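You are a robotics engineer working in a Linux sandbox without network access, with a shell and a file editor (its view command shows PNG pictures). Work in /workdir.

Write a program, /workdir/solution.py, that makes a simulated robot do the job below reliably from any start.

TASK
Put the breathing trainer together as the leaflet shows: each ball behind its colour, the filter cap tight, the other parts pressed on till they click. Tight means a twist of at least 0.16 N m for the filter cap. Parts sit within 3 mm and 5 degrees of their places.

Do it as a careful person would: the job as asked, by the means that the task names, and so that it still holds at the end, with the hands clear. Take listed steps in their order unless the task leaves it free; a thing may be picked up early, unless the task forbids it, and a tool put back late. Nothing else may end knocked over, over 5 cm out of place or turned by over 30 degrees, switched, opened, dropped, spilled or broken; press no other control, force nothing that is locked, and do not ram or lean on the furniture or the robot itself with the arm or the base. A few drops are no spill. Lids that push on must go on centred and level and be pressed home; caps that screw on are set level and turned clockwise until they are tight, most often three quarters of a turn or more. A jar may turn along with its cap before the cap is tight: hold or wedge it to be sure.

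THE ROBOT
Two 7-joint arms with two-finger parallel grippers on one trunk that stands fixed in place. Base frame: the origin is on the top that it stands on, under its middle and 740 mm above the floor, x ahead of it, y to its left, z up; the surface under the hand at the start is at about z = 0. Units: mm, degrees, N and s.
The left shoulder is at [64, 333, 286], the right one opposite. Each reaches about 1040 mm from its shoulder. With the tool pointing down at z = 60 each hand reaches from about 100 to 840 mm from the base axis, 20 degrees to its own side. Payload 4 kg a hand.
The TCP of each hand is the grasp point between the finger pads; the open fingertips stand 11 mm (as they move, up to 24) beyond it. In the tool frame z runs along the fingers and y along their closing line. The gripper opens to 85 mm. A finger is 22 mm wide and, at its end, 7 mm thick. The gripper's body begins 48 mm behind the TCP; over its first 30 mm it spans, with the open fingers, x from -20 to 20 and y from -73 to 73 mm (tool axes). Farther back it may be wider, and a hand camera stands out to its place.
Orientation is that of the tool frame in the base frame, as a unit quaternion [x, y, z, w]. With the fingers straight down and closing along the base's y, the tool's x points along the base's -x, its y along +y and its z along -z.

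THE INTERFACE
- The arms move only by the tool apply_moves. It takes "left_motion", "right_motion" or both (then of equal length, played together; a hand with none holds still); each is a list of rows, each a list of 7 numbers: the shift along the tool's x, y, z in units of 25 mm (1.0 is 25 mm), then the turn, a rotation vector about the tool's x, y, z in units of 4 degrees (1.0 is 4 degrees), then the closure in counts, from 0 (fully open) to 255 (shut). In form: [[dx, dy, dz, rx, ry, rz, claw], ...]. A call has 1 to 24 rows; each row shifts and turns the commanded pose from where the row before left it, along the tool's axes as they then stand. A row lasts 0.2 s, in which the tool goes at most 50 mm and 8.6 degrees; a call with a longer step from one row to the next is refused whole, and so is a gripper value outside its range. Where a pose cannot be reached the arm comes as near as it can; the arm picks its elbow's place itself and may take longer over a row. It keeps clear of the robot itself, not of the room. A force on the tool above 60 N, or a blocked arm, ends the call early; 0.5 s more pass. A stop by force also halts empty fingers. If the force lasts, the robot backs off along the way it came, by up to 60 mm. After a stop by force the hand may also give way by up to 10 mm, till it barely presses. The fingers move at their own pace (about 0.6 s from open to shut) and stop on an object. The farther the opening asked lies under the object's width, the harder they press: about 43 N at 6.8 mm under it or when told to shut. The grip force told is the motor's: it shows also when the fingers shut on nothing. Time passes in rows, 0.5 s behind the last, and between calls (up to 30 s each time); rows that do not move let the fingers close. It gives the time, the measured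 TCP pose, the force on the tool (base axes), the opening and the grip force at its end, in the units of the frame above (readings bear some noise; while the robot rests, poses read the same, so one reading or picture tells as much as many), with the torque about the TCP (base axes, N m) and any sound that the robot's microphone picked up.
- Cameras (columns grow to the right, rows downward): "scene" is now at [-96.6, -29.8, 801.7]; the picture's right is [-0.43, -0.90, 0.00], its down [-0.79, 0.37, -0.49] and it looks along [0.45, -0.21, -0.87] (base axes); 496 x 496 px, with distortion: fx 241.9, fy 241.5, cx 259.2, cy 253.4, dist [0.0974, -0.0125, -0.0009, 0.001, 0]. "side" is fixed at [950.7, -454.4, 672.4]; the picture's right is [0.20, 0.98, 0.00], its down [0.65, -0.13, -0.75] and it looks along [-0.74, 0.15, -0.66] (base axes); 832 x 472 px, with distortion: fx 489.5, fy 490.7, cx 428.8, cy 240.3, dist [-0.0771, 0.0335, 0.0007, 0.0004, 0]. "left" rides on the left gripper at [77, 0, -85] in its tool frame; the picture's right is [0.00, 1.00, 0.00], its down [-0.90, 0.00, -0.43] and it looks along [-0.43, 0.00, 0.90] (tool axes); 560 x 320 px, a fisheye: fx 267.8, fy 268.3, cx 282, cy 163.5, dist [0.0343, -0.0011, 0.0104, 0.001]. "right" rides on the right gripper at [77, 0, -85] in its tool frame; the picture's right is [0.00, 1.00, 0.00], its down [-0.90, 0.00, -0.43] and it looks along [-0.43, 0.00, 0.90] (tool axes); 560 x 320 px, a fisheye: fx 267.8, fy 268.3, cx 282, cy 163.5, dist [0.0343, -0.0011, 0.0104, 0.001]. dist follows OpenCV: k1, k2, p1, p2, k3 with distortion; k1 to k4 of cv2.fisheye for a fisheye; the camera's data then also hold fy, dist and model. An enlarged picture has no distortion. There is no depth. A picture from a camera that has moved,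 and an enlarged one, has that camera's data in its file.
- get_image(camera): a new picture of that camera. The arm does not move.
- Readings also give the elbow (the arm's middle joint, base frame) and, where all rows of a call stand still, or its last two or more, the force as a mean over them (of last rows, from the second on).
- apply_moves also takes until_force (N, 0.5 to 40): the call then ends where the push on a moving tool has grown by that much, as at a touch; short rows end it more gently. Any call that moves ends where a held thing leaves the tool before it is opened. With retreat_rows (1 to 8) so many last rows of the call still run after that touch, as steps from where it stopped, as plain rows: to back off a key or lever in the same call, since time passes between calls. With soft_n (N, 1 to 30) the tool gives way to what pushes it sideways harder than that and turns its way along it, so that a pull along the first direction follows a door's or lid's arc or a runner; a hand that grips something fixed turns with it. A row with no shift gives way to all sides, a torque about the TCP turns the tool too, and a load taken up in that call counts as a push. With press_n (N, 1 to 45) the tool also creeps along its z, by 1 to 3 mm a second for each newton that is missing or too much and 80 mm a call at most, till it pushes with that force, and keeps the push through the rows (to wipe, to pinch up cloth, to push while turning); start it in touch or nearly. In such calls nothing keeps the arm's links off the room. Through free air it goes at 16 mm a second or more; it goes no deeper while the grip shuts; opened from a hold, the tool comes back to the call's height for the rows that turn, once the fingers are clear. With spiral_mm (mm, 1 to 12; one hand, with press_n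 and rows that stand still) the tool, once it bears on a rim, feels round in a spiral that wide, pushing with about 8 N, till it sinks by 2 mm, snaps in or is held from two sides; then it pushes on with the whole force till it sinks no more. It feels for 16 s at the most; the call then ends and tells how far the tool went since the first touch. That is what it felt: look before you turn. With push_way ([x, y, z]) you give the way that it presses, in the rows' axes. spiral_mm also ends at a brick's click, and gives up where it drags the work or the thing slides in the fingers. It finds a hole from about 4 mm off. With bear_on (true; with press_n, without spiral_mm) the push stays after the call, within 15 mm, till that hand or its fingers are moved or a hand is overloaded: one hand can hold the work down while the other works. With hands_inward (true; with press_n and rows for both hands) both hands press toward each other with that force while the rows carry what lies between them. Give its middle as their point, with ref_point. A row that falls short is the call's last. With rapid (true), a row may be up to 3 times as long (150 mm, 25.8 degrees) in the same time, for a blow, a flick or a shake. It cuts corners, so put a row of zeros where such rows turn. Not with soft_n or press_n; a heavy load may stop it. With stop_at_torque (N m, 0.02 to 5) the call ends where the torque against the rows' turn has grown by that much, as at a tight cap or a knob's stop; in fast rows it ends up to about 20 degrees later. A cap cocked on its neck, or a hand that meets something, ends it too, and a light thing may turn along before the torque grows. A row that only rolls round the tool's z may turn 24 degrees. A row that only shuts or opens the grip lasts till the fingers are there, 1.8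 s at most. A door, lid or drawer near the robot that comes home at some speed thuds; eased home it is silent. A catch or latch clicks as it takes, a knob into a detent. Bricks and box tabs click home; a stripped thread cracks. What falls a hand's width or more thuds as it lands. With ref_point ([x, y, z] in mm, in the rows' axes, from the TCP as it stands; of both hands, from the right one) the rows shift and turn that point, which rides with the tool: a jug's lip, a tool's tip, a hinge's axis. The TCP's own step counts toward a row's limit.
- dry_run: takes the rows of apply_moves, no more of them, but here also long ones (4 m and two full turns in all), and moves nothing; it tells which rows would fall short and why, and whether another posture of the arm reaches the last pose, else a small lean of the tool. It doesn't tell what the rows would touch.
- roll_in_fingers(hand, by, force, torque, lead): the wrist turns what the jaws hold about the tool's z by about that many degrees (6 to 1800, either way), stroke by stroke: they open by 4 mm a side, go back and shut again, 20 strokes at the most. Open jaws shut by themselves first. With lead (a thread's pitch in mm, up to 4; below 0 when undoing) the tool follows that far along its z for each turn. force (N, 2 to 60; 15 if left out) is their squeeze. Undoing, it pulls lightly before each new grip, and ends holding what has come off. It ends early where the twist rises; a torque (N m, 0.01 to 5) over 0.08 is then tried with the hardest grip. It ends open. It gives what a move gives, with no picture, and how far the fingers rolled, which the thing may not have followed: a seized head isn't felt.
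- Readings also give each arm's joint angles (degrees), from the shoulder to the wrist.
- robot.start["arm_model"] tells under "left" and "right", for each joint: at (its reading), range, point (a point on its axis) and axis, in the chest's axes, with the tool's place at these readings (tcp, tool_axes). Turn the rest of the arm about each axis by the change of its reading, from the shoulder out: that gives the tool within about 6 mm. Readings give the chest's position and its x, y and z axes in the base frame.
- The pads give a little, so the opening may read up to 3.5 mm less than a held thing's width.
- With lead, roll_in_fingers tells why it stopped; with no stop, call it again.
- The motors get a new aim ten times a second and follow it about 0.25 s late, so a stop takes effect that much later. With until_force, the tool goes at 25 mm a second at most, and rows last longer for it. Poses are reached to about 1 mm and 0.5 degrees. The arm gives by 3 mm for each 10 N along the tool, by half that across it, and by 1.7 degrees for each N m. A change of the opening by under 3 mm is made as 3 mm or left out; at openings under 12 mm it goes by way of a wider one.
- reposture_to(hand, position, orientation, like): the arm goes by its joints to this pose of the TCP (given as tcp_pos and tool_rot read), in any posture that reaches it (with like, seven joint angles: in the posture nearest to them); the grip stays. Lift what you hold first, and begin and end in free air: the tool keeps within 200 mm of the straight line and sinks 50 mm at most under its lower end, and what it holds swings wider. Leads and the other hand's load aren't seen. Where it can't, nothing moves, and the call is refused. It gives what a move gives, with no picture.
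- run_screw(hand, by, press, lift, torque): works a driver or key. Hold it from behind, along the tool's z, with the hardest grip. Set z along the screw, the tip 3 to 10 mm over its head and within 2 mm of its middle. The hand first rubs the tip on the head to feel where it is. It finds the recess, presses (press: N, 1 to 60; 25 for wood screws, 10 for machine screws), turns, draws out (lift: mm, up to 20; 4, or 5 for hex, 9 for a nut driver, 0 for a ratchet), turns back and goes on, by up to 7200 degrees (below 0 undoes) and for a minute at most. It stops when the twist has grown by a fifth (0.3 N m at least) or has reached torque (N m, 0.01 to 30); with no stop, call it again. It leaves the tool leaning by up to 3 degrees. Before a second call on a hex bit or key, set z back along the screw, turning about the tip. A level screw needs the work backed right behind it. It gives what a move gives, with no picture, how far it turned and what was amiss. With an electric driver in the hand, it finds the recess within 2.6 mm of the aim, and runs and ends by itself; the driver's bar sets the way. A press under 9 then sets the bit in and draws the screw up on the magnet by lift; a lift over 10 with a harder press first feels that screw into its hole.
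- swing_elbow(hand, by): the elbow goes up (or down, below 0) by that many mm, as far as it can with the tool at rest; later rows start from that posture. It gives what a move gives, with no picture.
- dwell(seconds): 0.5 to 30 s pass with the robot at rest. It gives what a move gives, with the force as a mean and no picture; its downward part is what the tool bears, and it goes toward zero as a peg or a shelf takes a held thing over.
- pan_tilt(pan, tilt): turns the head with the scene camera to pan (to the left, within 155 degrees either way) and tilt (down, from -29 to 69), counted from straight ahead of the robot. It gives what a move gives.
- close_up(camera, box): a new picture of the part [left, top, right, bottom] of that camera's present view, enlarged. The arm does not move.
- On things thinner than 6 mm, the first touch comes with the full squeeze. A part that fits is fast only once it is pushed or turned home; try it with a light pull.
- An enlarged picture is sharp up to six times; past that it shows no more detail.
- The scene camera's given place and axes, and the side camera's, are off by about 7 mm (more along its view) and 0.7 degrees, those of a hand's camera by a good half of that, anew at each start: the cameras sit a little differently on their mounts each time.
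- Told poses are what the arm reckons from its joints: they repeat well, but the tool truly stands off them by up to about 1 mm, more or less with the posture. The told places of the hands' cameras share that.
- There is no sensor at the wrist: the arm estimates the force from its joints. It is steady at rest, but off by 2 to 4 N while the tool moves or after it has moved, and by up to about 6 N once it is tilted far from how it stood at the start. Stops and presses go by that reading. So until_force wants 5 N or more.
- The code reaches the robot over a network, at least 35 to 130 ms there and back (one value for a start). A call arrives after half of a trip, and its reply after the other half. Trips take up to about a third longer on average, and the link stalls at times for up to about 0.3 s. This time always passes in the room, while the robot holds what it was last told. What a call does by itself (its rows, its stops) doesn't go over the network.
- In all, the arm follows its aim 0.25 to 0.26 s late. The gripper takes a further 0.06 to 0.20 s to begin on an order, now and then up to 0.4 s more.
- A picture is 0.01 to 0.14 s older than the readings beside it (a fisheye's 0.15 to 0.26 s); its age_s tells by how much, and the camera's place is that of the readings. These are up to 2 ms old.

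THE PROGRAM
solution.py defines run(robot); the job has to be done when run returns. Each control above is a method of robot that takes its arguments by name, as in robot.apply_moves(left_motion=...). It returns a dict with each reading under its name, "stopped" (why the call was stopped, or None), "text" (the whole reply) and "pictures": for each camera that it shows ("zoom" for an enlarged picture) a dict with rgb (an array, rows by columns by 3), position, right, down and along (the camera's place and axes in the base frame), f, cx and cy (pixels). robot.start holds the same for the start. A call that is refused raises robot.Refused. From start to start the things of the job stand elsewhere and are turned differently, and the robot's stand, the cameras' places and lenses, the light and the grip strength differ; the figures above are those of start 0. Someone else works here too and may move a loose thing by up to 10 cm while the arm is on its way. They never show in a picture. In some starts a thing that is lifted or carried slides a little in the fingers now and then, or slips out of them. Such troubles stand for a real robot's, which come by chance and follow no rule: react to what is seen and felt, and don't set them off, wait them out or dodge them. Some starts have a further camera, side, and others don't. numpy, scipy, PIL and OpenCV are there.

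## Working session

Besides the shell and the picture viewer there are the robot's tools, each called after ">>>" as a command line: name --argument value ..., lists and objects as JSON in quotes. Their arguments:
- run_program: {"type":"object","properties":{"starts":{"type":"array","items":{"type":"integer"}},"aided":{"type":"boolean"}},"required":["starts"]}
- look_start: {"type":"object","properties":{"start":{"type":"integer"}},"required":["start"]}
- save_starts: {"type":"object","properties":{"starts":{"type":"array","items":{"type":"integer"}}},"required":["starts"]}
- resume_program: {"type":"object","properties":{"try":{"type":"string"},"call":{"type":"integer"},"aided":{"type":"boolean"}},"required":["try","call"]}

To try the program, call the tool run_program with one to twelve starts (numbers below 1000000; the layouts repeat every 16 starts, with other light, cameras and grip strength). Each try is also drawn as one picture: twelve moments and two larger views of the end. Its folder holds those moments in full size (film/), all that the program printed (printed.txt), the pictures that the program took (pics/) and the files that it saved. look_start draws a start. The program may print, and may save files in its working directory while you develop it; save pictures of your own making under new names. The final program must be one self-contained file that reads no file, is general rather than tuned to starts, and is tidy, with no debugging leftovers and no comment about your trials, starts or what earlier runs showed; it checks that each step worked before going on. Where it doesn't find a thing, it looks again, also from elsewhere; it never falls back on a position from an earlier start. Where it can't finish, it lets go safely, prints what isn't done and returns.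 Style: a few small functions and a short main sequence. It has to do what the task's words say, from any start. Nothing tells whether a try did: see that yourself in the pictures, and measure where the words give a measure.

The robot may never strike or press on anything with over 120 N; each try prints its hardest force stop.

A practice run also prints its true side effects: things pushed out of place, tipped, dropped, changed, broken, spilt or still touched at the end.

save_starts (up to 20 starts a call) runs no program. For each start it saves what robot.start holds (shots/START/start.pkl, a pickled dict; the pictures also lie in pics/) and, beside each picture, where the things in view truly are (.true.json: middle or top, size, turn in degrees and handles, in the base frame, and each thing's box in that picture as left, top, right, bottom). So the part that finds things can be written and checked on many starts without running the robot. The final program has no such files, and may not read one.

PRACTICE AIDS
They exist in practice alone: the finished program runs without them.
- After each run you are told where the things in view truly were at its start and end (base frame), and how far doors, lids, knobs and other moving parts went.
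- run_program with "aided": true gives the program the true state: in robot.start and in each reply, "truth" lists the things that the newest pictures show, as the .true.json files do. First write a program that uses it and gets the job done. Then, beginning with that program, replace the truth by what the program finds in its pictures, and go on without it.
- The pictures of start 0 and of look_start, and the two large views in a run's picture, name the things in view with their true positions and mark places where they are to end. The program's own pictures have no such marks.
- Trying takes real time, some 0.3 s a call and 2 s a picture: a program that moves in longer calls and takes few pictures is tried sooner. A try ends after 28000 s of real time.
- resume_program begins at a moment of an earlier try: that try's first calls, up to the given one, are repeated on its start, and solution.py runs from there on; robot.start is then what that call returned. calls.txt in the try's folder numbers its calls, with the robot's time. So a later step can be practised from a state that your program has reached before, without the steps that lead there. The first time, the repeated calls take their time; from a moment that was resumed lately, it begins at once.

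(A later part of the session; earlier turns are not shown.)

View /workdir/runs/050_start308/film.png

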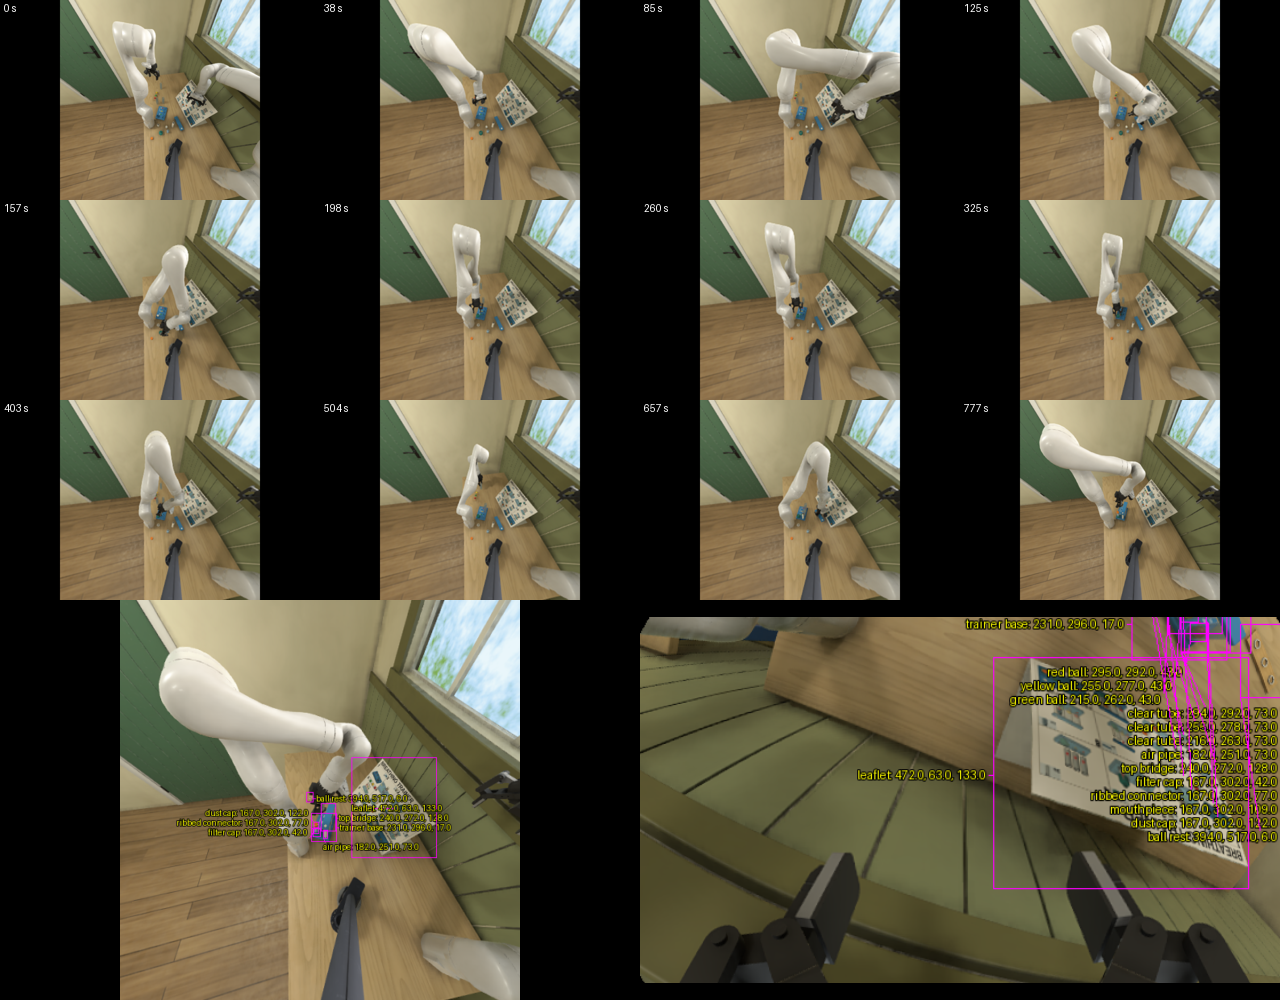

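>>> run_program --starts '[316,317,318,319,320,321,322,323,324,325,326,327]'

```text
start 316: the program ran to its end; ended at 715 s after 391 calls; force stops 0; side effects: none; picture: runs/051_start316/film.png
truly, at the start (base frame, mm): trainer base middle [270.0, -310.0, 17.0], turned -27.0 degrees; red ball middle [84.0, -167.0, 22.0], turned 48.0 degrees; yellow ball middle [10.0, -100.0, 22.0], turned 48.0 degrees; green ball middle [47.0, -134.0, 22.0], turned 48.0 degrees; air filter middle [369.0, -406.0, 12.0], turned 27.0 degrees; clear tube middle [179.0, -160.0, 53.0], turned -29.0 degrees; clear tube middle [140.0, -90.0, 53.0], turned -42.0 degrees; clear tube middle [95.0, -5.0, 53.0], turned -43.0 degrees; air pipe middle [416.0, -390.0, 53.0], turned -37.0 degrees; top bridge middle [500.0, -461.0, 11.0], turned -23.0 degrees; filter cap middle [417.0, -522.0, 22.0], turned 34.0 degrees; ribbed connector middle [418.0, -602.0, 25.0], turned -42.0 degrees; mouthpiece middle [266.0, -480.0, 17.0], turned -27.0 degrees; dust cap middle [286.0, -577.0, 8.0], turned -76.0 degrees; leaflet middle [524.0, -199.0, 133.0], turned -40.0 degrees
truly, at the end (base frame, mm): trainer base middle [267.0, -315.0, 17.0], turned -22.0 degrees; red ball middle [223.0, -270.0, 43.0], turned 18.0 degrees; yellow ball middle [262.0, -285.0, 43.0], turned 146.0 degrees; green ball middle [300.0, -302.0, 43.0], turned 5.0 degrees; air filter middle [311.0, -362.0, 35.0], turned 25.0 degrees; clear tube middle [223.0, -269.0, 73.0], turned -77.0 degrees; clear tube middle [262.0, -285.0, 73.0], turned -148.0 degrees; clear tube middle [301.0, -301.0, 73.0], turned -66.0 degrees; air pipe middle [334.0, -314.0, 73.0], turned -9.0 degrees; top bridge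 middle [277.0, -291.0, 128.0], turned -22.0 degrees; filter cap middle [311.0, -362.0, 42.0], turned 83.0 degrees; ribbed connector middle [311.0, -362.0, 77.0], turned 46.0 degrees; mouthpiece middle [311.0, -362.0, 109.0], turned 81.0 degrees; dust cap middle [311.0, -362.0, 123.0], turned 2.0 degrees; leaflet middle [524.0, -199.0, 133.0], turned -40.0 degrees; ball rest middle [47.0, -133.0, 6.0], turned -42.0 degrees

start 317: the program ran to its end; ended at 821 s after 463 calls; force stops 0; side effects: none; picture: runs/051_start317/film.png
truly, at the start (base frame, mm): trainer base middle [230.0, -288.0, 17.0], turned -61.0 degrees; red ball middle [119.0, -167.0, 22.0], turned 50.0 degrees; yellow ball middle [43.0, -103.0, 22.0], turned 50.0 degrees; green ball middle [81.0, -135.0, 22.0], turned 50.0 degrees; air filter middle [343.0, -450.0, 12.0], turned 23.0 degrees; clear tube middle [263.0, -144.0, 53.0], turned -36.0 degrees; clear tube middle [193.0, -86.0, 53.0], turned -37.0 degrees; clear tube middle [223.0, -37.0, 53.0], turned -20.0 degrees; air pipe middle [397.0, -319.0, 53.0], turned -58.0 degrees; top bridge middle [547.0, -507.0, 11.0], turned -19.0 degrees; filter cap middle [391.0, -394.0, 22.0], turned 65.0 degrees; ribbed connector middle [458.0, -531.0, 25.0], turned -51.0 degrees; mouthpiece middle [313.0, -550.0, 17.0], turned -27.0 degrees; dust cap middle [419.0, -465.0, 8.0], turned -25.0 degrees; leaflet middle [499.0, -153.0, 133.0], turned -51.0 degrees
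truly, at the end (base frame, mm): trainer base middle [222.0, -288.0, 17.0], turned -54.0 degrees; red ball middle [210.0, -225.0, 43.0], turned 36.0 degrees; yellow ball middle [234.0, -260.0, 43.0], turned -115.0 degrees; green ball middle [257.0, -293.0, 43.0], turned -3.0 degrees; air filter middle [234.0, -350.0, 35.0], turned 9.0 degrees; clear tube middle [209.0, -226.0, 73.0], turned -31.0 degrees; clear tube middle [233.0, -260.0, 73.0], turned -133.0 degrees; clear tube middle [258.0, -294.0, 73.0], turned -119.0 degrees; air pipe middle [279.0, -323.0, 73.0], turned -109.0 degrees; top bridge middle [243.0, -273.0, 128.0], turned -54.0 degrees; filter cap middle [234.0, -351.0, 42.0], turned 101.0 degrees; ribbed connector middle [234.0, -351.0, 77.0], turned 35.0 degrees; mouthpiece middle [234.0, -351.0, 109.0], turned 38.0 degrees; dust cap middle [234.0, -351.0, 123.0], turned -1.0 degrees; leaflet middle [499.0, -153.0, 133.0], turned -51.0 degrees; ball rest middle [81.0, -134.0, 6.0], turned -41.0 degrees

start 318: the program ran to its end; ended at 620 s after 350 calls; force stops 0; side effects: none; picture: runs/051_start318/film.png
truly, at the start (base frame, mm): trainer base middle [299.0, -309.0, 17.0], turned -57.0 degrees; red ball middle [133.0, -214.0, 22.0], turned 44.0 degrees; yellow ball middle [64.0, -142.0, 22.0], turned 44.0 degrees; green ball middle [98.0, -178.0, 22.0], turned 44.0 degrees; air filter middle [294.0, -508.0, 12.0], turned 49.0 degrees; clear tube middle [186.0, -108.0, 53.0], turned -49.0 degrees; clear tube middle [231.0, -52.0, 53.0], turned -50.0 degrees; clear tube middle [72.0, -67.0, 53.0], turned -24.0 degrees; air pipe middle [425.0, -266.0, 53.0], turned -43.0 degrees; top bridge middle [553.0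, -512.0, 11.0], turned -41.0 degrees; filter cap middle [400.0, -403.0, 22.0], turned 13.0 degrees; ribbed connector middle [435.0, -461.0, 25.0], turned -79.0 degrees; mouthpiece middle [245.0, -490.0, 17.0], turned -51.0 degrees; dust cap middle [389.0, -514.0, 8.0], turned -67.0 degrees; leaflet middle [495.0, -148.0, 133.0], turned -44.0 degrees
truly, at the end (base frame, mm): trainer base middle [294.0, -312.0, 17.0], turned -56.0 degrees; red ball middle [284.0, -249.0, 43.0], turned -46.0 degrees; yellow ball middle [308.0, -284.0, 43.0], turned -22.0 degrees; green ball middle [331.0, -319.0, 43.0], turned -61.0 degrees; air filter middle [305.0, -375.0, 36.0], turned 73.0 degrees; clear tube middle [283.0, -249.0, 73.0], turned -137.0 degrees; clear tube middle [307.0, -284.0, 73.0], turned -65.0 degrees; clear tube middle [330.0, -318.0, 73.0], turned -170.0 degrees; air pipe middle [351.0, -348.0, 73.0], turned -90.0 degrees; top bridge middle [316.0, -297.0, 128.0], turned -55.0 degrees; filter cap middle [305.0, -375.0, 42.0], turned 37.0 degrees; ribbed connector middle [305.0, -375.0, 77.0], turned -84.0 degrees; mouthpiece middle [305.0, -375.0, 110.0], turned 23.0 degrees; dust cap middle [305.0, -375.0, 123.0], turned -43.0 degrees; leaflet middle [495.0, -148.0, 133.0], turned -44.0 degrees; ball rest middle [98.0, -177.0, 6.0], turned -46.0 degrees

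start 319: the program ran to its end; ended at 632 s after 355 calls; force stops 0; side effects: none; picture: runs/051_start319/film.png
truly, at the start (base frame, mm): trainer base middle [309.0, -293.0, 17.0], turned -19.0 degrees; red ball middle [86.0, -182.0, 22.0], turned 46.0 degrees; yellow ball middle [15.0, -112.0, 22.0], turned 46.0 degrees; green ball middle [50.0, -147.0, 22.0], turned 46.0 degrees; air filter middle [370.0, -428.0, 12.0], turned 38.0 degrees; clear tube middle [227.0, -162.0, 53.0], turned -60.0 degrees; clear tube middle [143.0, -137.0, 53.0], turned -58.0 degrees; clear tube middle [185.0, -22.0, 53.0], turned -56.0 degrees; air pipe middle [424.0, -398.0, 53.0], turned -32.0 degrees; top bridge middle [531.0, -459.0, 11.0], turned -62.0 degrees; filter cap middle [265.0, -488.0, 22.0], turned 35.0 degrees; ribbed connector middle [377.0, -522.0, 25.0], turned -13.0 degrees; mouthpiece middle [324.0, -472.0, 17.0], turned -45.0 degrees; dust cap middle [495.0, -546.0, 8.0], turned -67.0 degrees; leaflet middle [533.0, -167.0, 133.0], turned -58.0 degrees
truly, at the end (base frame, mm): trainer base middle [306.0, -299.0, 17.0], turned -14.0 degrees; red ball middle [256.0, -259.0, 43.0], turned -59.0 degrees; yellow ball middle [298.0, -271.0, 43.0], turned -152.0 degrees; green ball middle [337.0, -280.0, 43.0], turned -35.0 degrees; air filter middle [356.0, -339.0, 35.0], turned 54.0 degrees; clear tube middle [256.0, -260.0, 73.0], turned -79.0 degrees; clear tube middle [297.0, -270.0, 73.0], turned -142.0 degrees; clear tube middle [338.0, -280.0, 73.0], turned -30.0 degrees; air pipe middle [373.0, -288.0, 73.0], turned -4.0 degrees; top bridge middle [312.0, -274.0, 128.0], turned -13.0 degrees; filter cap middle [356.0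, -339.0, 42.0], turned 71.0 degrees; ribbed connector middle [356.0, -339.0, 77.0], turned 112.0 degrees; mouthpiece middle [356.0, -339.0, 109.0], turned 61.0 degrees; dust cap middle [356.0, -339.0, 123.0], turned 0.0 degrees; leaflet middle [533.0, -167.0, 133.0], turned -58.0 degrees

start 320: the program ran to its end; ended at 638 s after 365 calls; force stops 0; side effects: none; picture: runs/051_start320/film.png
truly, at the start (base frame, mm): trainer base middle [254.0, -342.0, 17.0], turned -25.0 degrees; red ball middle [111.0, -237.0, 22.0], turned 55.0 degrees; yellow ball middle [30.0, -180.0, 22.0], turned 55.0 degrees; green ball middle [70.0, -208.0, 22.0], turned 55.0 degrees; air filter middle [329.0, -470.0, 12.0], turned 31.0 degrees; clear tube middle [317.0, -157.0, 53.0], turned -48.0 degrees; clear tube middle [126.0, -142.0, 53.0], turned -16.0 degrees; clear tube middle [13.0, -101.0, 53.0], turned -80.0 degrees; air pipe middle [472.0, -464.0, 53.0], turned -66.0 degrees; top bridge middle [555.0, -392.0, 11.0], turned -32.0 degrees; filter cap middle [413.0, -536.0, 22.0], turned 61.0 degrees; ribbed connector middle [580.0, -536.0, 25.0], turned -67.0 degrees; mouthpiece middle [381.0, -413.0, 17.0], turned -43.0 degrees; dust cap middle [419.0, -652.0, 8.0], turned -79.0 degrees; leaflet middle [561.0, -161.0, 133.0], turned -47.0 degrees
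truly, at the end (base frame, mm): trainer base middle [246.0, -348.0, 17.0], turned -20.0 degrees; red ball middle [200.0, -303.0, 43.0], turned -13.0 degrees; yellow ball middle [240.0, -318.0, 43.0], turned -94.0 degrees; green ball middle [278.0, -333.0, 43.0], turned 3.0 degrees; air filter middle [292.0, -393.0, 35.0], turned 52.0 degrees; clear tube middle [200.0, -304.0, 73.0], turned -65.0 degrees; clear tube middle [240.0, -318.0, 73.0], turned -92.0 degrees; clear tube middle [279.0, -333.0, 73.0], turned 21.0 degrees; air pipe middle [313.0, -345.0, 73.0], turned -96.0 degrees; top bridge middle [255.0, -324.0, 128.0], turned -19.0 degrees; filter cap middle [292.0, -393.0, 42.0], turned 154.0 degrees; ribbed connector middle [292.0, -393.0, 77.0], turned -136.0 degrees; mouthpiece middle [292.0, -393.0, 109.0], turned 7.0 degrees; dust cap middle [292.0, -393.0, 123.0], turned -99.0 degrees; ball rest middle [72.0, -208.0, 6.0], turned -36.0 degrees; leaflet middle [561.0, -161.0, 133.0], turned -47.0 degrees

start 321: the program ran to its end; ended at 663 s after 363 calls; force stops 0; side effects: none; picture: runs/051_start321/film.png
truly, at the start (base frame, mm): trainer base middle [285.0, -311.0, 17.0], turned -32.0 degrees; red ball middle [148.0, -245.0, 22.0], turned 64.0 degrees; yellow ball middle [58.0, -202.0, 22.0], turned 64.0 degrees; green ball middle [103.0, -223.0, 22.0], turned 64.0 degrees; air filter middle [350.0, -490.0, 12.0], turned 46.0 degrees; clear tube middle [164.0, -145.0, 53.0], turned -23.0 degrees; clear tube middle [210.0, -110.0, 53.0], turned -55.0 degrees; clear tube middle [232.0, -12.0, 53.0], turned -75.0 degrees; air pipe middle [401.0, -279.0, 53.0], turned -45.0 degrees; top bridge middle [553.0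, -469.0, 11.0], turned -63.0 degrees; filter cap middle [413.0, -419.0, 22.0], turned 66.0 degrees; ribbed connector middle [448.0, -571.0, 25.0], turned -76.0 degrees; mouthpiece middle [185.0, -473.0, 17.0], turned -46.0 degrees; dust cap middle [311.0, -617.0, 8.0], turned -76.0 degrees; leaflet middle [550.0, -197.0, 133.0], turned -40.0 degrees
truly, at the end (base frame, mm): trainer base middle [279.0, -318.0, 17.0], turned -27.0 degrees; red ball middle [238.0, -268.0, 43.0], turned -14.0 degrees; yellow ball middle [277.0, -287.0, 43.0], turned -62.0 degrees; green ball middle [315.0, -307.0, 43.0], turned -62.0 degrees; air filter middle [318.0, -369.0, 35.0], turned 69.0 degrees; clear tube middle [239.0, -268.0, 73.0], turned -57.0 degrees; clear tube middle [277.0, -287.0, 73.0], turned -141.0 degrees; clear tube middle [314.0, -306.0, 73.0], turned -62.0 degrees; air pipe middle [346.0, -323.0, 73.0], turned -69.0 degrees; top bridge middle [291.0, -295.0, 128.0], turned -27.0 degrees; filter cap middle [318.0, -368.0, 42.0], turned 70.0 degrees; ribbed connector middle [318.0, -368.0, 77.0], turned -34.0 degrees; mouthpiece middle [318.0, -368.0, 110.0], turned 68.0 degrees; dust cap middle [318.0, -368.0, 123.0], turned -3.0 degrees; leaflet middle [550.0, -197.0, 133.0], turned -40.0 degrees; ball rest middle [103.0, -223.0, 6.0], turned -26.0 degrees

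start 322: the program ran to its end; ended at 611 s after 351 calls; force stops 0; side effects: none; picture: runs/051_start322/film.png
truly, at the start (base frame, mm): trainer base middle [306.0, -320.0, 17.0], turned -39.0 degrees; red ball middle [171.0, -233.0, 22.0], turned 32.0 degrees; yellow ball middle [118.0, -148.0, 22.0], turned 32.0 degrees; green ball middle [145.0, -191.0, 22.0], turned 32.0 degrees; air filter middle [376.0, -437.0, 12.0], turned 75.0 degrees; clear tube middle [250.0, -143.0, 53.0], turned -41.0 degrees; clear tube middle [175.0, -91.0, 53.0], turned -50.0 degrees; clear tube middle [90.0, -43.0, 53.0], turned -49.0 degrees; air pipe middle [419.0, -396.0, 53.0], turned -71.0 degrees; top bridge middle [574.0, -479.0, 11.0], turned -40.0 degrees; filter cap middle [464.0, -506.0, 22.0], turned 12.0 degrees; ribbed connector middle [557.0, -556.0, 25.0], turned -30.0 degrees; mouthpiece middle [336.0, -553.0, 17.0], turned -49.0 degrees; dust cap middle [446.0, -614.0, 8.0], turned -42.0 degrees; leaflet middle [518.0, -114.0, 133.0], turned -31.0 degrees; ball rest middle [145.0, -191.0, 6.0], turned -58.0 degrees
truly, at the end (base frame, mm): trainer base middle [297.0, -326.0, 17.0], turned -34.0 degrees; red ball middle [263.0, -273.0, 43.0], turned -13.0 degrees; yellow ball middle [300.0, -297.0, 43.0], turned -33.0 degrees; green ball middle [334.0, -320.0, 43.0], turned -63.0 degrees; air filter middle [330.0, -381.0, 35.0], turned 161.0 degrees; clear tube middle [264.0, -272.0, 73.0], turned -52.0 degrees; clear tube middle [299.0, -296.0, 73.0], turned -94.0 degrees; clear tube middle [334.0, -319.0, 73.0], turned -45.0 degrees; air pipe middle [363.0, -339.0, 73.0], turned -95.0 degrees; top bridge middle [312.0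, -305.0, 128.0], turned -34.0 degrees; filter cap middle [330.0, -381.0, 42.0], turned 40.0 degrees; ribbed connector middle [331.0, -381.0, 77.0], turned -4.0 degrees; mouthpiece middle [331.0, -381.0, 109.0], turned 47.0 degrees; dust cap middle [331.0, -381.0, 123.0], turned 14.0 degrees; leaflet middle [518.0, -114.0, 133.0], turned -31.0 degrees; ball rest middle [144.0, -190.0, 6.0], turned -58.0 degrees

start 323: the program ran to its end; ended at 754 s after 398 calls; force stops 0; side effects: none; picture: runs/051_start323/film.png
truly, at the start (base frame, mm): trainer base middle [325.0, -299.0, 17.0], turned -15.0 degrees; red ball middle [47.0, -212.0, 22.0], turned 9.0 degrees; yellow ball middle [31.0, -113.0, 22.0], turned 9.0 degrees; green ball middle [39.0, -162.0, 22.0], turned 9.0 degrees; air filter middle [281.0, -527.0, 12.0], turned 31.0 degrees; clear tube middle [169.0, -261.0, 53.0], turned -35.0 degrees; clear tube middle [221.0, -149.0, 53.0], turned -78.0 degrees; clear tube middle [113.0, -43.0, 53.0], turned -39.0 degrees; air pipe middle [453.0, -399.0, 53.0], turned -29.0 degrees; top bridge middle [562.0, -559.0, 11.0], turned -39.0 degrees; filter cap middle [443.0, -552.0, 22.0], turned 48.0 degrees; ribbed connector middle [392.0, -674.0, 25.0], turned -62.0 degrees; mouthpiece middle [352.0, -558.0, 17.0], turned -59.0 degrees; dust cap middle [386.0, -502.0, 8.0], turned -32.0 degrees; leaflet middle [523.0, -168.0, 133.0], turned -49.0 degrees
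truly, at the end (base frame, mm): trainer base middle [324.0, -302.0, 17.0], turned -13.0 degrees; red ball middle [274.0, -264.0, 43.0], turned -105.0 degrees; yellow ball middle [315.0, -273.0, 43.0], turned -5.0 degrees; green ball middle [356.0, -282.0, 43.0], turned -54.0 degrees; air filter middle [375.0, -341.0, 35.0], turned 69.0 degrees; clear tube middle [273.0, -264.0, 73.0], turned -51.0 degrees; clear tube middle [314.0, -273.0, 73.0], turned -141.0 degrees; clear tube middle [355.0, -282.0, 73.0], turned -29.0 degrees; air pipe middle [391.0, -290.0, 73.0], turned 0.0 degrees; top bridge middle [330.0, -276.0, 128.0], turned -12.0 degrees; filter cap middle [375.0, -341.0, 42.0], turned 105.0 degrees; ribbed connector middle [375.0, -341.0, 77.0], turned 104.0 degrees; mouthpiece middle [375.0, -341.0, 109.0], turned -42.0 degrees; dust cap middle [375.0, -341.0, 123.0], turned 36.0 degrees; leaflet middle [523.0, -168.0, 133.0], turned -49.0 degrees

start 324: the program ran to its end; ended at 843 s after 486 calls; force stops 0; side effects: none; picture: runs/051_start324/film.png
truly, at the start (base frame, mm): trainer base middle [230.0, 303.0, 17.0], turned -158.0 degrees; red ball middle [349.0, 496.0, 22.0], turned -65.0 degrees; yellow ball middle [439.0, 538.0, 22.0], turned -65.0 degrees; green ball middle [394.0, 517.0, 22.0], turned -65.0 degrees; air filter middle [125.0, 165.0, 12.0], turned -52.0 degrees; clear tube middle [362.0, 372.0, 53.0], turned -139.0 degrees; clear tube middle [312.0, 428.0, 53.0], turned -125.0 degrees; clear tube middle [550.0, 545.0, 53.0], turned -131.0 degrees; air pipe middle [169.0, 118.0, 53.0], turned -149.0 degrees; top bridge middle [234.0, 81.0, 11.0], turned -125.0 degrees; filter cap middle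 [46.0, 178.0, 22.0], turned -59.0 degrees; ribbed connector middle [95.0, 128.0, 25.0], turned -105.0 degrees; mouthpiece middle [92.0, 245.0, 17.0], turned -108.0 degrees; dust cap middle [-41.0, 221.0, 8.0], turned -171.0 degrees; leaflet middle [472.0, 63.0, 133.0], turned -128.0 degrees; ball rest middle [394.0, 517.0, 6.0], turned -155.0 degrees
truly, at the end (base frame, mm): trainer base middle [236.0, 297.0, 17.0], turned -152.0 degrees; red ball middle [301.0, 302.0, 43.0], turned -67.0 degrees; yellow ball middle [264.0, 281.0, 43.0], turned -117.0 degrees; green ball middle [227.0, 261.0, 43.0], turned -145.0 degrees; air filter middle [172.0, 293.0, 35.0], turned 73.0 degrees; clear tube middle [300.0, 302.0, 73.0], turned 144.0 degrees; clear tube middle [263.0, 282.0, 73.0], turned -126.0 degrees; clear tube middle [226.0, 262.0, 73.0], turned 148.0 degrees; air pipe middle [194.0, 245.0, 73.0], turned -91.0 degrees; top bridge middle [248.0, 274.0, 128.0], turned -152.0 degrees; filter cap middle [172.0, 293.0, 42.0], turned -10.0 degrees; ribbed connector middle [172.0, 293.0, 77.0], turned -152.0 degrees; mouthpiece middle [172.0, 293.0, 109.0], turned -100.0 degrees; dust cap middle [172.0, 293.0, 123.0], turned -84.0 degrees; leaflet middle [472.0, 63.0, 133.0], turned -128.0 degrees; ball rest middle [394.0, 517.0, 6.0], turned -155.0 degrees

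start 325: the program ran to its end; ended at 625 s after 358 calls; force stops 0; side effects: none; picture: runs/051_start325/film.png
truly, at the start (base frame, mm): trainer base middle [268.0, -362.0, 17.0], turned -36.0 degrees; red ball middle [178.0, -211.0, 22.0], turned 51.0 degrees; yellow ball middle [100.0, -148.0, 22.0], turned 51.0 degrees; green ball middle [139.0, -179.0, 22.0], turned 51.0 degrees; air filter middle [362.0, -462.0, 12.0], turned 63.0 degrees; clear tube middle [275.0, -181.0, 53.0], turned -65.0 degrees; clear tube middle [215.0, -83.0, 53.0], turned -56.0 degrees; clear tube middle [62.0, -77.0, 53.0], turned -16.0 degrees; air pipe middle [462.0, -459.0, 53.0], turned -68.0 degrees; top bridge middle [617.0, -426.0, 11.0], turned -32.0 degrees; filter cap middle [449.0, -530.0, 22.0], turned 32.0 degrees; ribbed connector middle [307.0, -584.0, 25.0], turned -23.0 degrees; mouthpiece middle [342.0, -534.0, 17.0], turned -45.0 degrees; dust cap middle [393.0, -638.0, 8.0], turned -70.0 degrees; leaflet middle [441.0, -68.0, 133.0], turned -35.0 degrees
truly, at the end (base frame, mm): trainer base middle [267.0, -362.0, 17.0], turned -37.0 degrees; red ball middle [236.0, -306.0, 43.0], turned 4.0 degrees; yellow ball middle [270.0, -331.0, 43.0], turned -8.0 degrees; green ball middle [302.0, -357.0, 43.0], turned -5.0 degrees; air filter middle [296.0, -418.0, 35.0], turned 86.0 degrees; clear tube middle [237.0, -306.0, 73.0], turned -96.0 degrees; clear tube middle [270.0, -331.0, 73.0], turned -143.0 degrees; clear tube middle [303.0, -357.0, 73.0], turned -133.0 degrees; air pipe middle [332.0, -378.0, 73.0], turned -135.0 degrees; top bridge middle [283.0, -341.0, 128.0], turned -38.0 degrees; filter cap middle [297.0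, -418.0, 42.0], turned 65.0 degrees; ribbed connector middle [297.0, -418.0, 77.0], turned -30.0 degrees; mouthpiece middle [297.0, -418.0, 109.0], turned 127.0 degrees; dust cap middle [297.0, -418.0, 123.0], turned -16.0 degrees; ball rest middle [140.0, -180.0, 6.0], turned -39.0 degrees; leaflet middle [441.0, -68.0, 133.0], turned -35.0 degrees

start 326: the program ran to its end; ended at 820 s after 462 calls; force stops 0; side effects: none; picture: runs/051_start326/film.png
truly, at the start (base frame, mm): trainer base middle [260.0, -265.0, 17.0], turned -84.0 degrees; red ball middle [2.0, -225.0, 22.0], turned 8.0 degrees; yellow ball middle [-12.0, -126.0, 22.0], turned 8.0 degrees; green ball middle [-5.0, -175.0, 22.0], turned 8.0 degrees; air filter middle [412.0, -352.0, 12.0], turned 49.0 degrees; clear tube middle [157.0, -175.0, 53.0], turned -30.0 degrees; clear tube middle [87.0, -119.0, 53.0], turned -22.0 degrees; clear tube middle [228.0, -49.0, 53.0], turned -52.0 degrees; air pipe middle [431.0, -415.0, 53.0], turned -31.0 degrees; top bridge middle [567.0, -427.0, 11.0], turned -49.0 degrees; filter cap middle [380.0, -510.0, 22.0], turned 71.0 degrees; ribbed connector middle [543.0, -496.0, 25.0], turned -80.0 degrees; mouthpiece middle [285.0, -468.0, 17.0], turned -17.0 degrees; dust cap middle [437.0, -600.0, 8.0], turned -73.0 degrees; leaflet middle [505.0, -148.0, 133.0], turned -48.0 degrees
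truly, at the end (base frame, mm): trainer base middle [251.0, -263.0, 17.0], turned -77.0 degrees; red ball middle [262.0, -202.0, 43.0], turned -31.0 degrees; yellow ball middle [272.0, -241.0, 43.0], turned -78.0 degrees; green ball middle [283.0, -282.0, 43.0], turned -147.0 degrees; air filter middle [238.0, -326.0, 35.0], turned 12.0 degrees; clear tube middle [263.0, -201.0, 73.0], turned -71.0 degrees; clear tube middle [283.0, -283.0, 73.0], turned -149.0 degrees; clear tube middle [273.0, -242.0, 73.0], turned -19.0 degrees; air pipe middle [291.0, -318.0, 73.0], turned -123.0 degrees; top bridge middle [277.0, -257.0, 128.0], turned -77.0 degrees; filter cap middle [238.0, -326.0, 42.0], turned -145.0 degrees; ribbed connector middle [238.0, -326.0, 77.0], turned -57.0 degrees; mouthpiece middle [238.0, -326.0, 109.0], turned 26.0 degrees; dust cap middle [238.0, -326.0, 123.0], turned -30.0 degrees; leaflet middle [505.0, -148.0, 133.0], turned -48.0 degrees; ball rest middle [-4.0, -175.0, 6.0], turned -81.0 degrees

start 327: the program ran to its end; ended at 641 s after 366 calls; force stops 0; side effects: none; picture: runs/051_start327/film.png
truly, at the start (base frame, mm): trainer base middle [252.0, -298.0, 17.0], turned -23.0 degrees; red ball middle [120.0, -209.0, 22.0], turned 41.0 degrees; yellow ball middle [54.0, -133.0, 22.0], turned 41.0 degrees; green ball middle [87.0, -171.0, 22.0], turned 41.0 degrees; air filter middle [273.0, -469.0, 12.0], turned 61.0 degrees; clear tube middle [228.0, -110.0, 53.0], turned -54.0 degrees; clear tube middle [140.0, -114.0, 53.0], turned -15.0 degrees; clear tube middle [144.0, 20.0, 53.0], turned -8.0 degrees; air pipe middle [449.0, -387.0, 53.0], turned -45.0 degrees; top bridge middle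 [543.0, -495.0, 11.0], turned -27.0 degrees; filter cap middle [379.0, -383.0, 22.0], turned 35.0 degrees; ribbed connector middle [417.0, -440.0, 25.0], turned -68.0 degrees; mouthpiece middle [304.0, -554.0, 17.0], turned -20.0 degrees; dust cap middle [234.0, -545.0, 8.0], turned -41.0 degrees; leaflet middle [432.0, -123.0, 133.0], turned -45.0 degrees; ball rest middle [87.0, -171.0, 6.0], turned -49.0 degrees
truly, at the end (base frame, mm): trainer base middle [253.0, -299.0, 17.0], turned -25.0 degrees; red ball middle [210.0, -251.0, 43.0], turned -5.0 degrees; yellow ball middle [249.0, -268.0, 43.0], turned 5.0 degrees; green ball middle [286.0, -286.0, 43.0], turned -25.0 degrees; air filter middle [295.0, -348.0, 35.0], turned 86.0 degrees; clear tube middle [211.0, -251.0, 73.0], turned -99.0 degrees; clear tube middle [249.0, -269.0, 73.0], turned -110.0 degrees; clear tube middle [287.0, -286.0, 73.0], turned -67.0 degrees; air pipe middle [320.0, -301.0, 73.0], turned -130.0 degrees; top bridge middle [264.0, -275.0, 128.0], turned -24.0 degrees; filter cap middle [295.0, -348.0, 42.0], turned 22.0 degrees; ribbed connector middle [295.0, -348.0, 77.0], turned 17.0 degrees; mouthpiece middle [295.0, -348.0, 109.0], turned 44.0 degrees; dust cap middle [295.0, -348.0, 123.0], turned 34.0 degrees; leaflet middle [432.0, -123.0, 133.0], turned -45.0 degrees; ball rest middle [86.0, -171.0, 6.0], turned -49.0 degrees
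```

```bash
cd /workdir && for d in runs/050_start* runs/051_start*; do echo "$d: printed=[$(cat $d/printed.txt | tr '\n' '|' | cut -c1-200)] calls=$(wc -l < $d/calls.txt)"; done; ls runs/051_start317 runs/051_start317/film; head -30 runs/051_start317/calls.txt; grep -il thud runs/05[01]_start*/* 2>/dev/null
```

```text
runs/050_start304: printed=[] calls=402
runs/050_start305: printed=[] calls=366
runs/050_start306: printed=[] calls=401
runs/050_start307: printed=[] calls=416
runs/050_start308: printed=[] calls=445
runs/050_start309: printed=[] calls=437
runs/050_start310: printed=[] calls=427
runs/050_start311: printed=[] calls=366
runs/050_start312: printed=[] calls=364
runs/050_start313: printed=[] calls=383
runs/050_start314: printed=[] calls=464
runs/050_start315: printed=[] calls=369
runs/051_start316: printed=[] calls=391
runs/051_start317: printed=[] calls=463
runs/051_start318: printed=[] calls=350
runs/051_start319: printed=[] calls=355
runs/051_start320: printed=[] calls=365
runs/051_start321: printed=[] calls=363
runs/051_start322: printed=[] calls=351
runs/051_start323: printed=[] calls=398
runs/051_start324: printed=[] calls=486
runs/051_start325: printed=[] calls=358
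runs/051_start326: printed=[] calls=462
runs/051_start327: printed=[] calls=366
runs/051_start317:
calls.txt
film
film.png
pics
printed.txt
solution.py

runs/051_start317/film:
00_0s.png
01_46s.png
02_84s.png
03_132s.png
04_168s.png
05_216s.png
06_274s.png
07_343s.png
08_426s.png
09_558s.png
10_692s.png
11_821s.png
1 0.1 s close_up
2 24.2 s apply_moves
3 29.8 s apply_moves
4 30.6 s apply_moves
5 31.6 s apply_moves
6 32.4 s apply_moves
7 32.5 s close_up
8 36.6 s apply_moves
9 37.4 s apply_moves
10 38.2 s apply_moves
11 38.3 s close_up
12 46.2 s apply_moves
13 47.0 s apply_moves
14 47.8 s apply_moves
15 48.0 s close_up
16 54.5 s apply_moves
17 55.3 s apply_moves
18 56.2 s apply_moves
19 56.3 s close_up
20 62.3 s apply_moves
21 63.2 s apply_moves
22 64.0 s apply_moves
23 64.1 s close_up
24 72.0 s apply_moves
25 72.8 s apply_moves
26 73.6 s apply_moves
27 73.7 s close_up
28 84.5 s apply_moves
29 85.3 s apply_moves
30 86.1 s apply_moves
```

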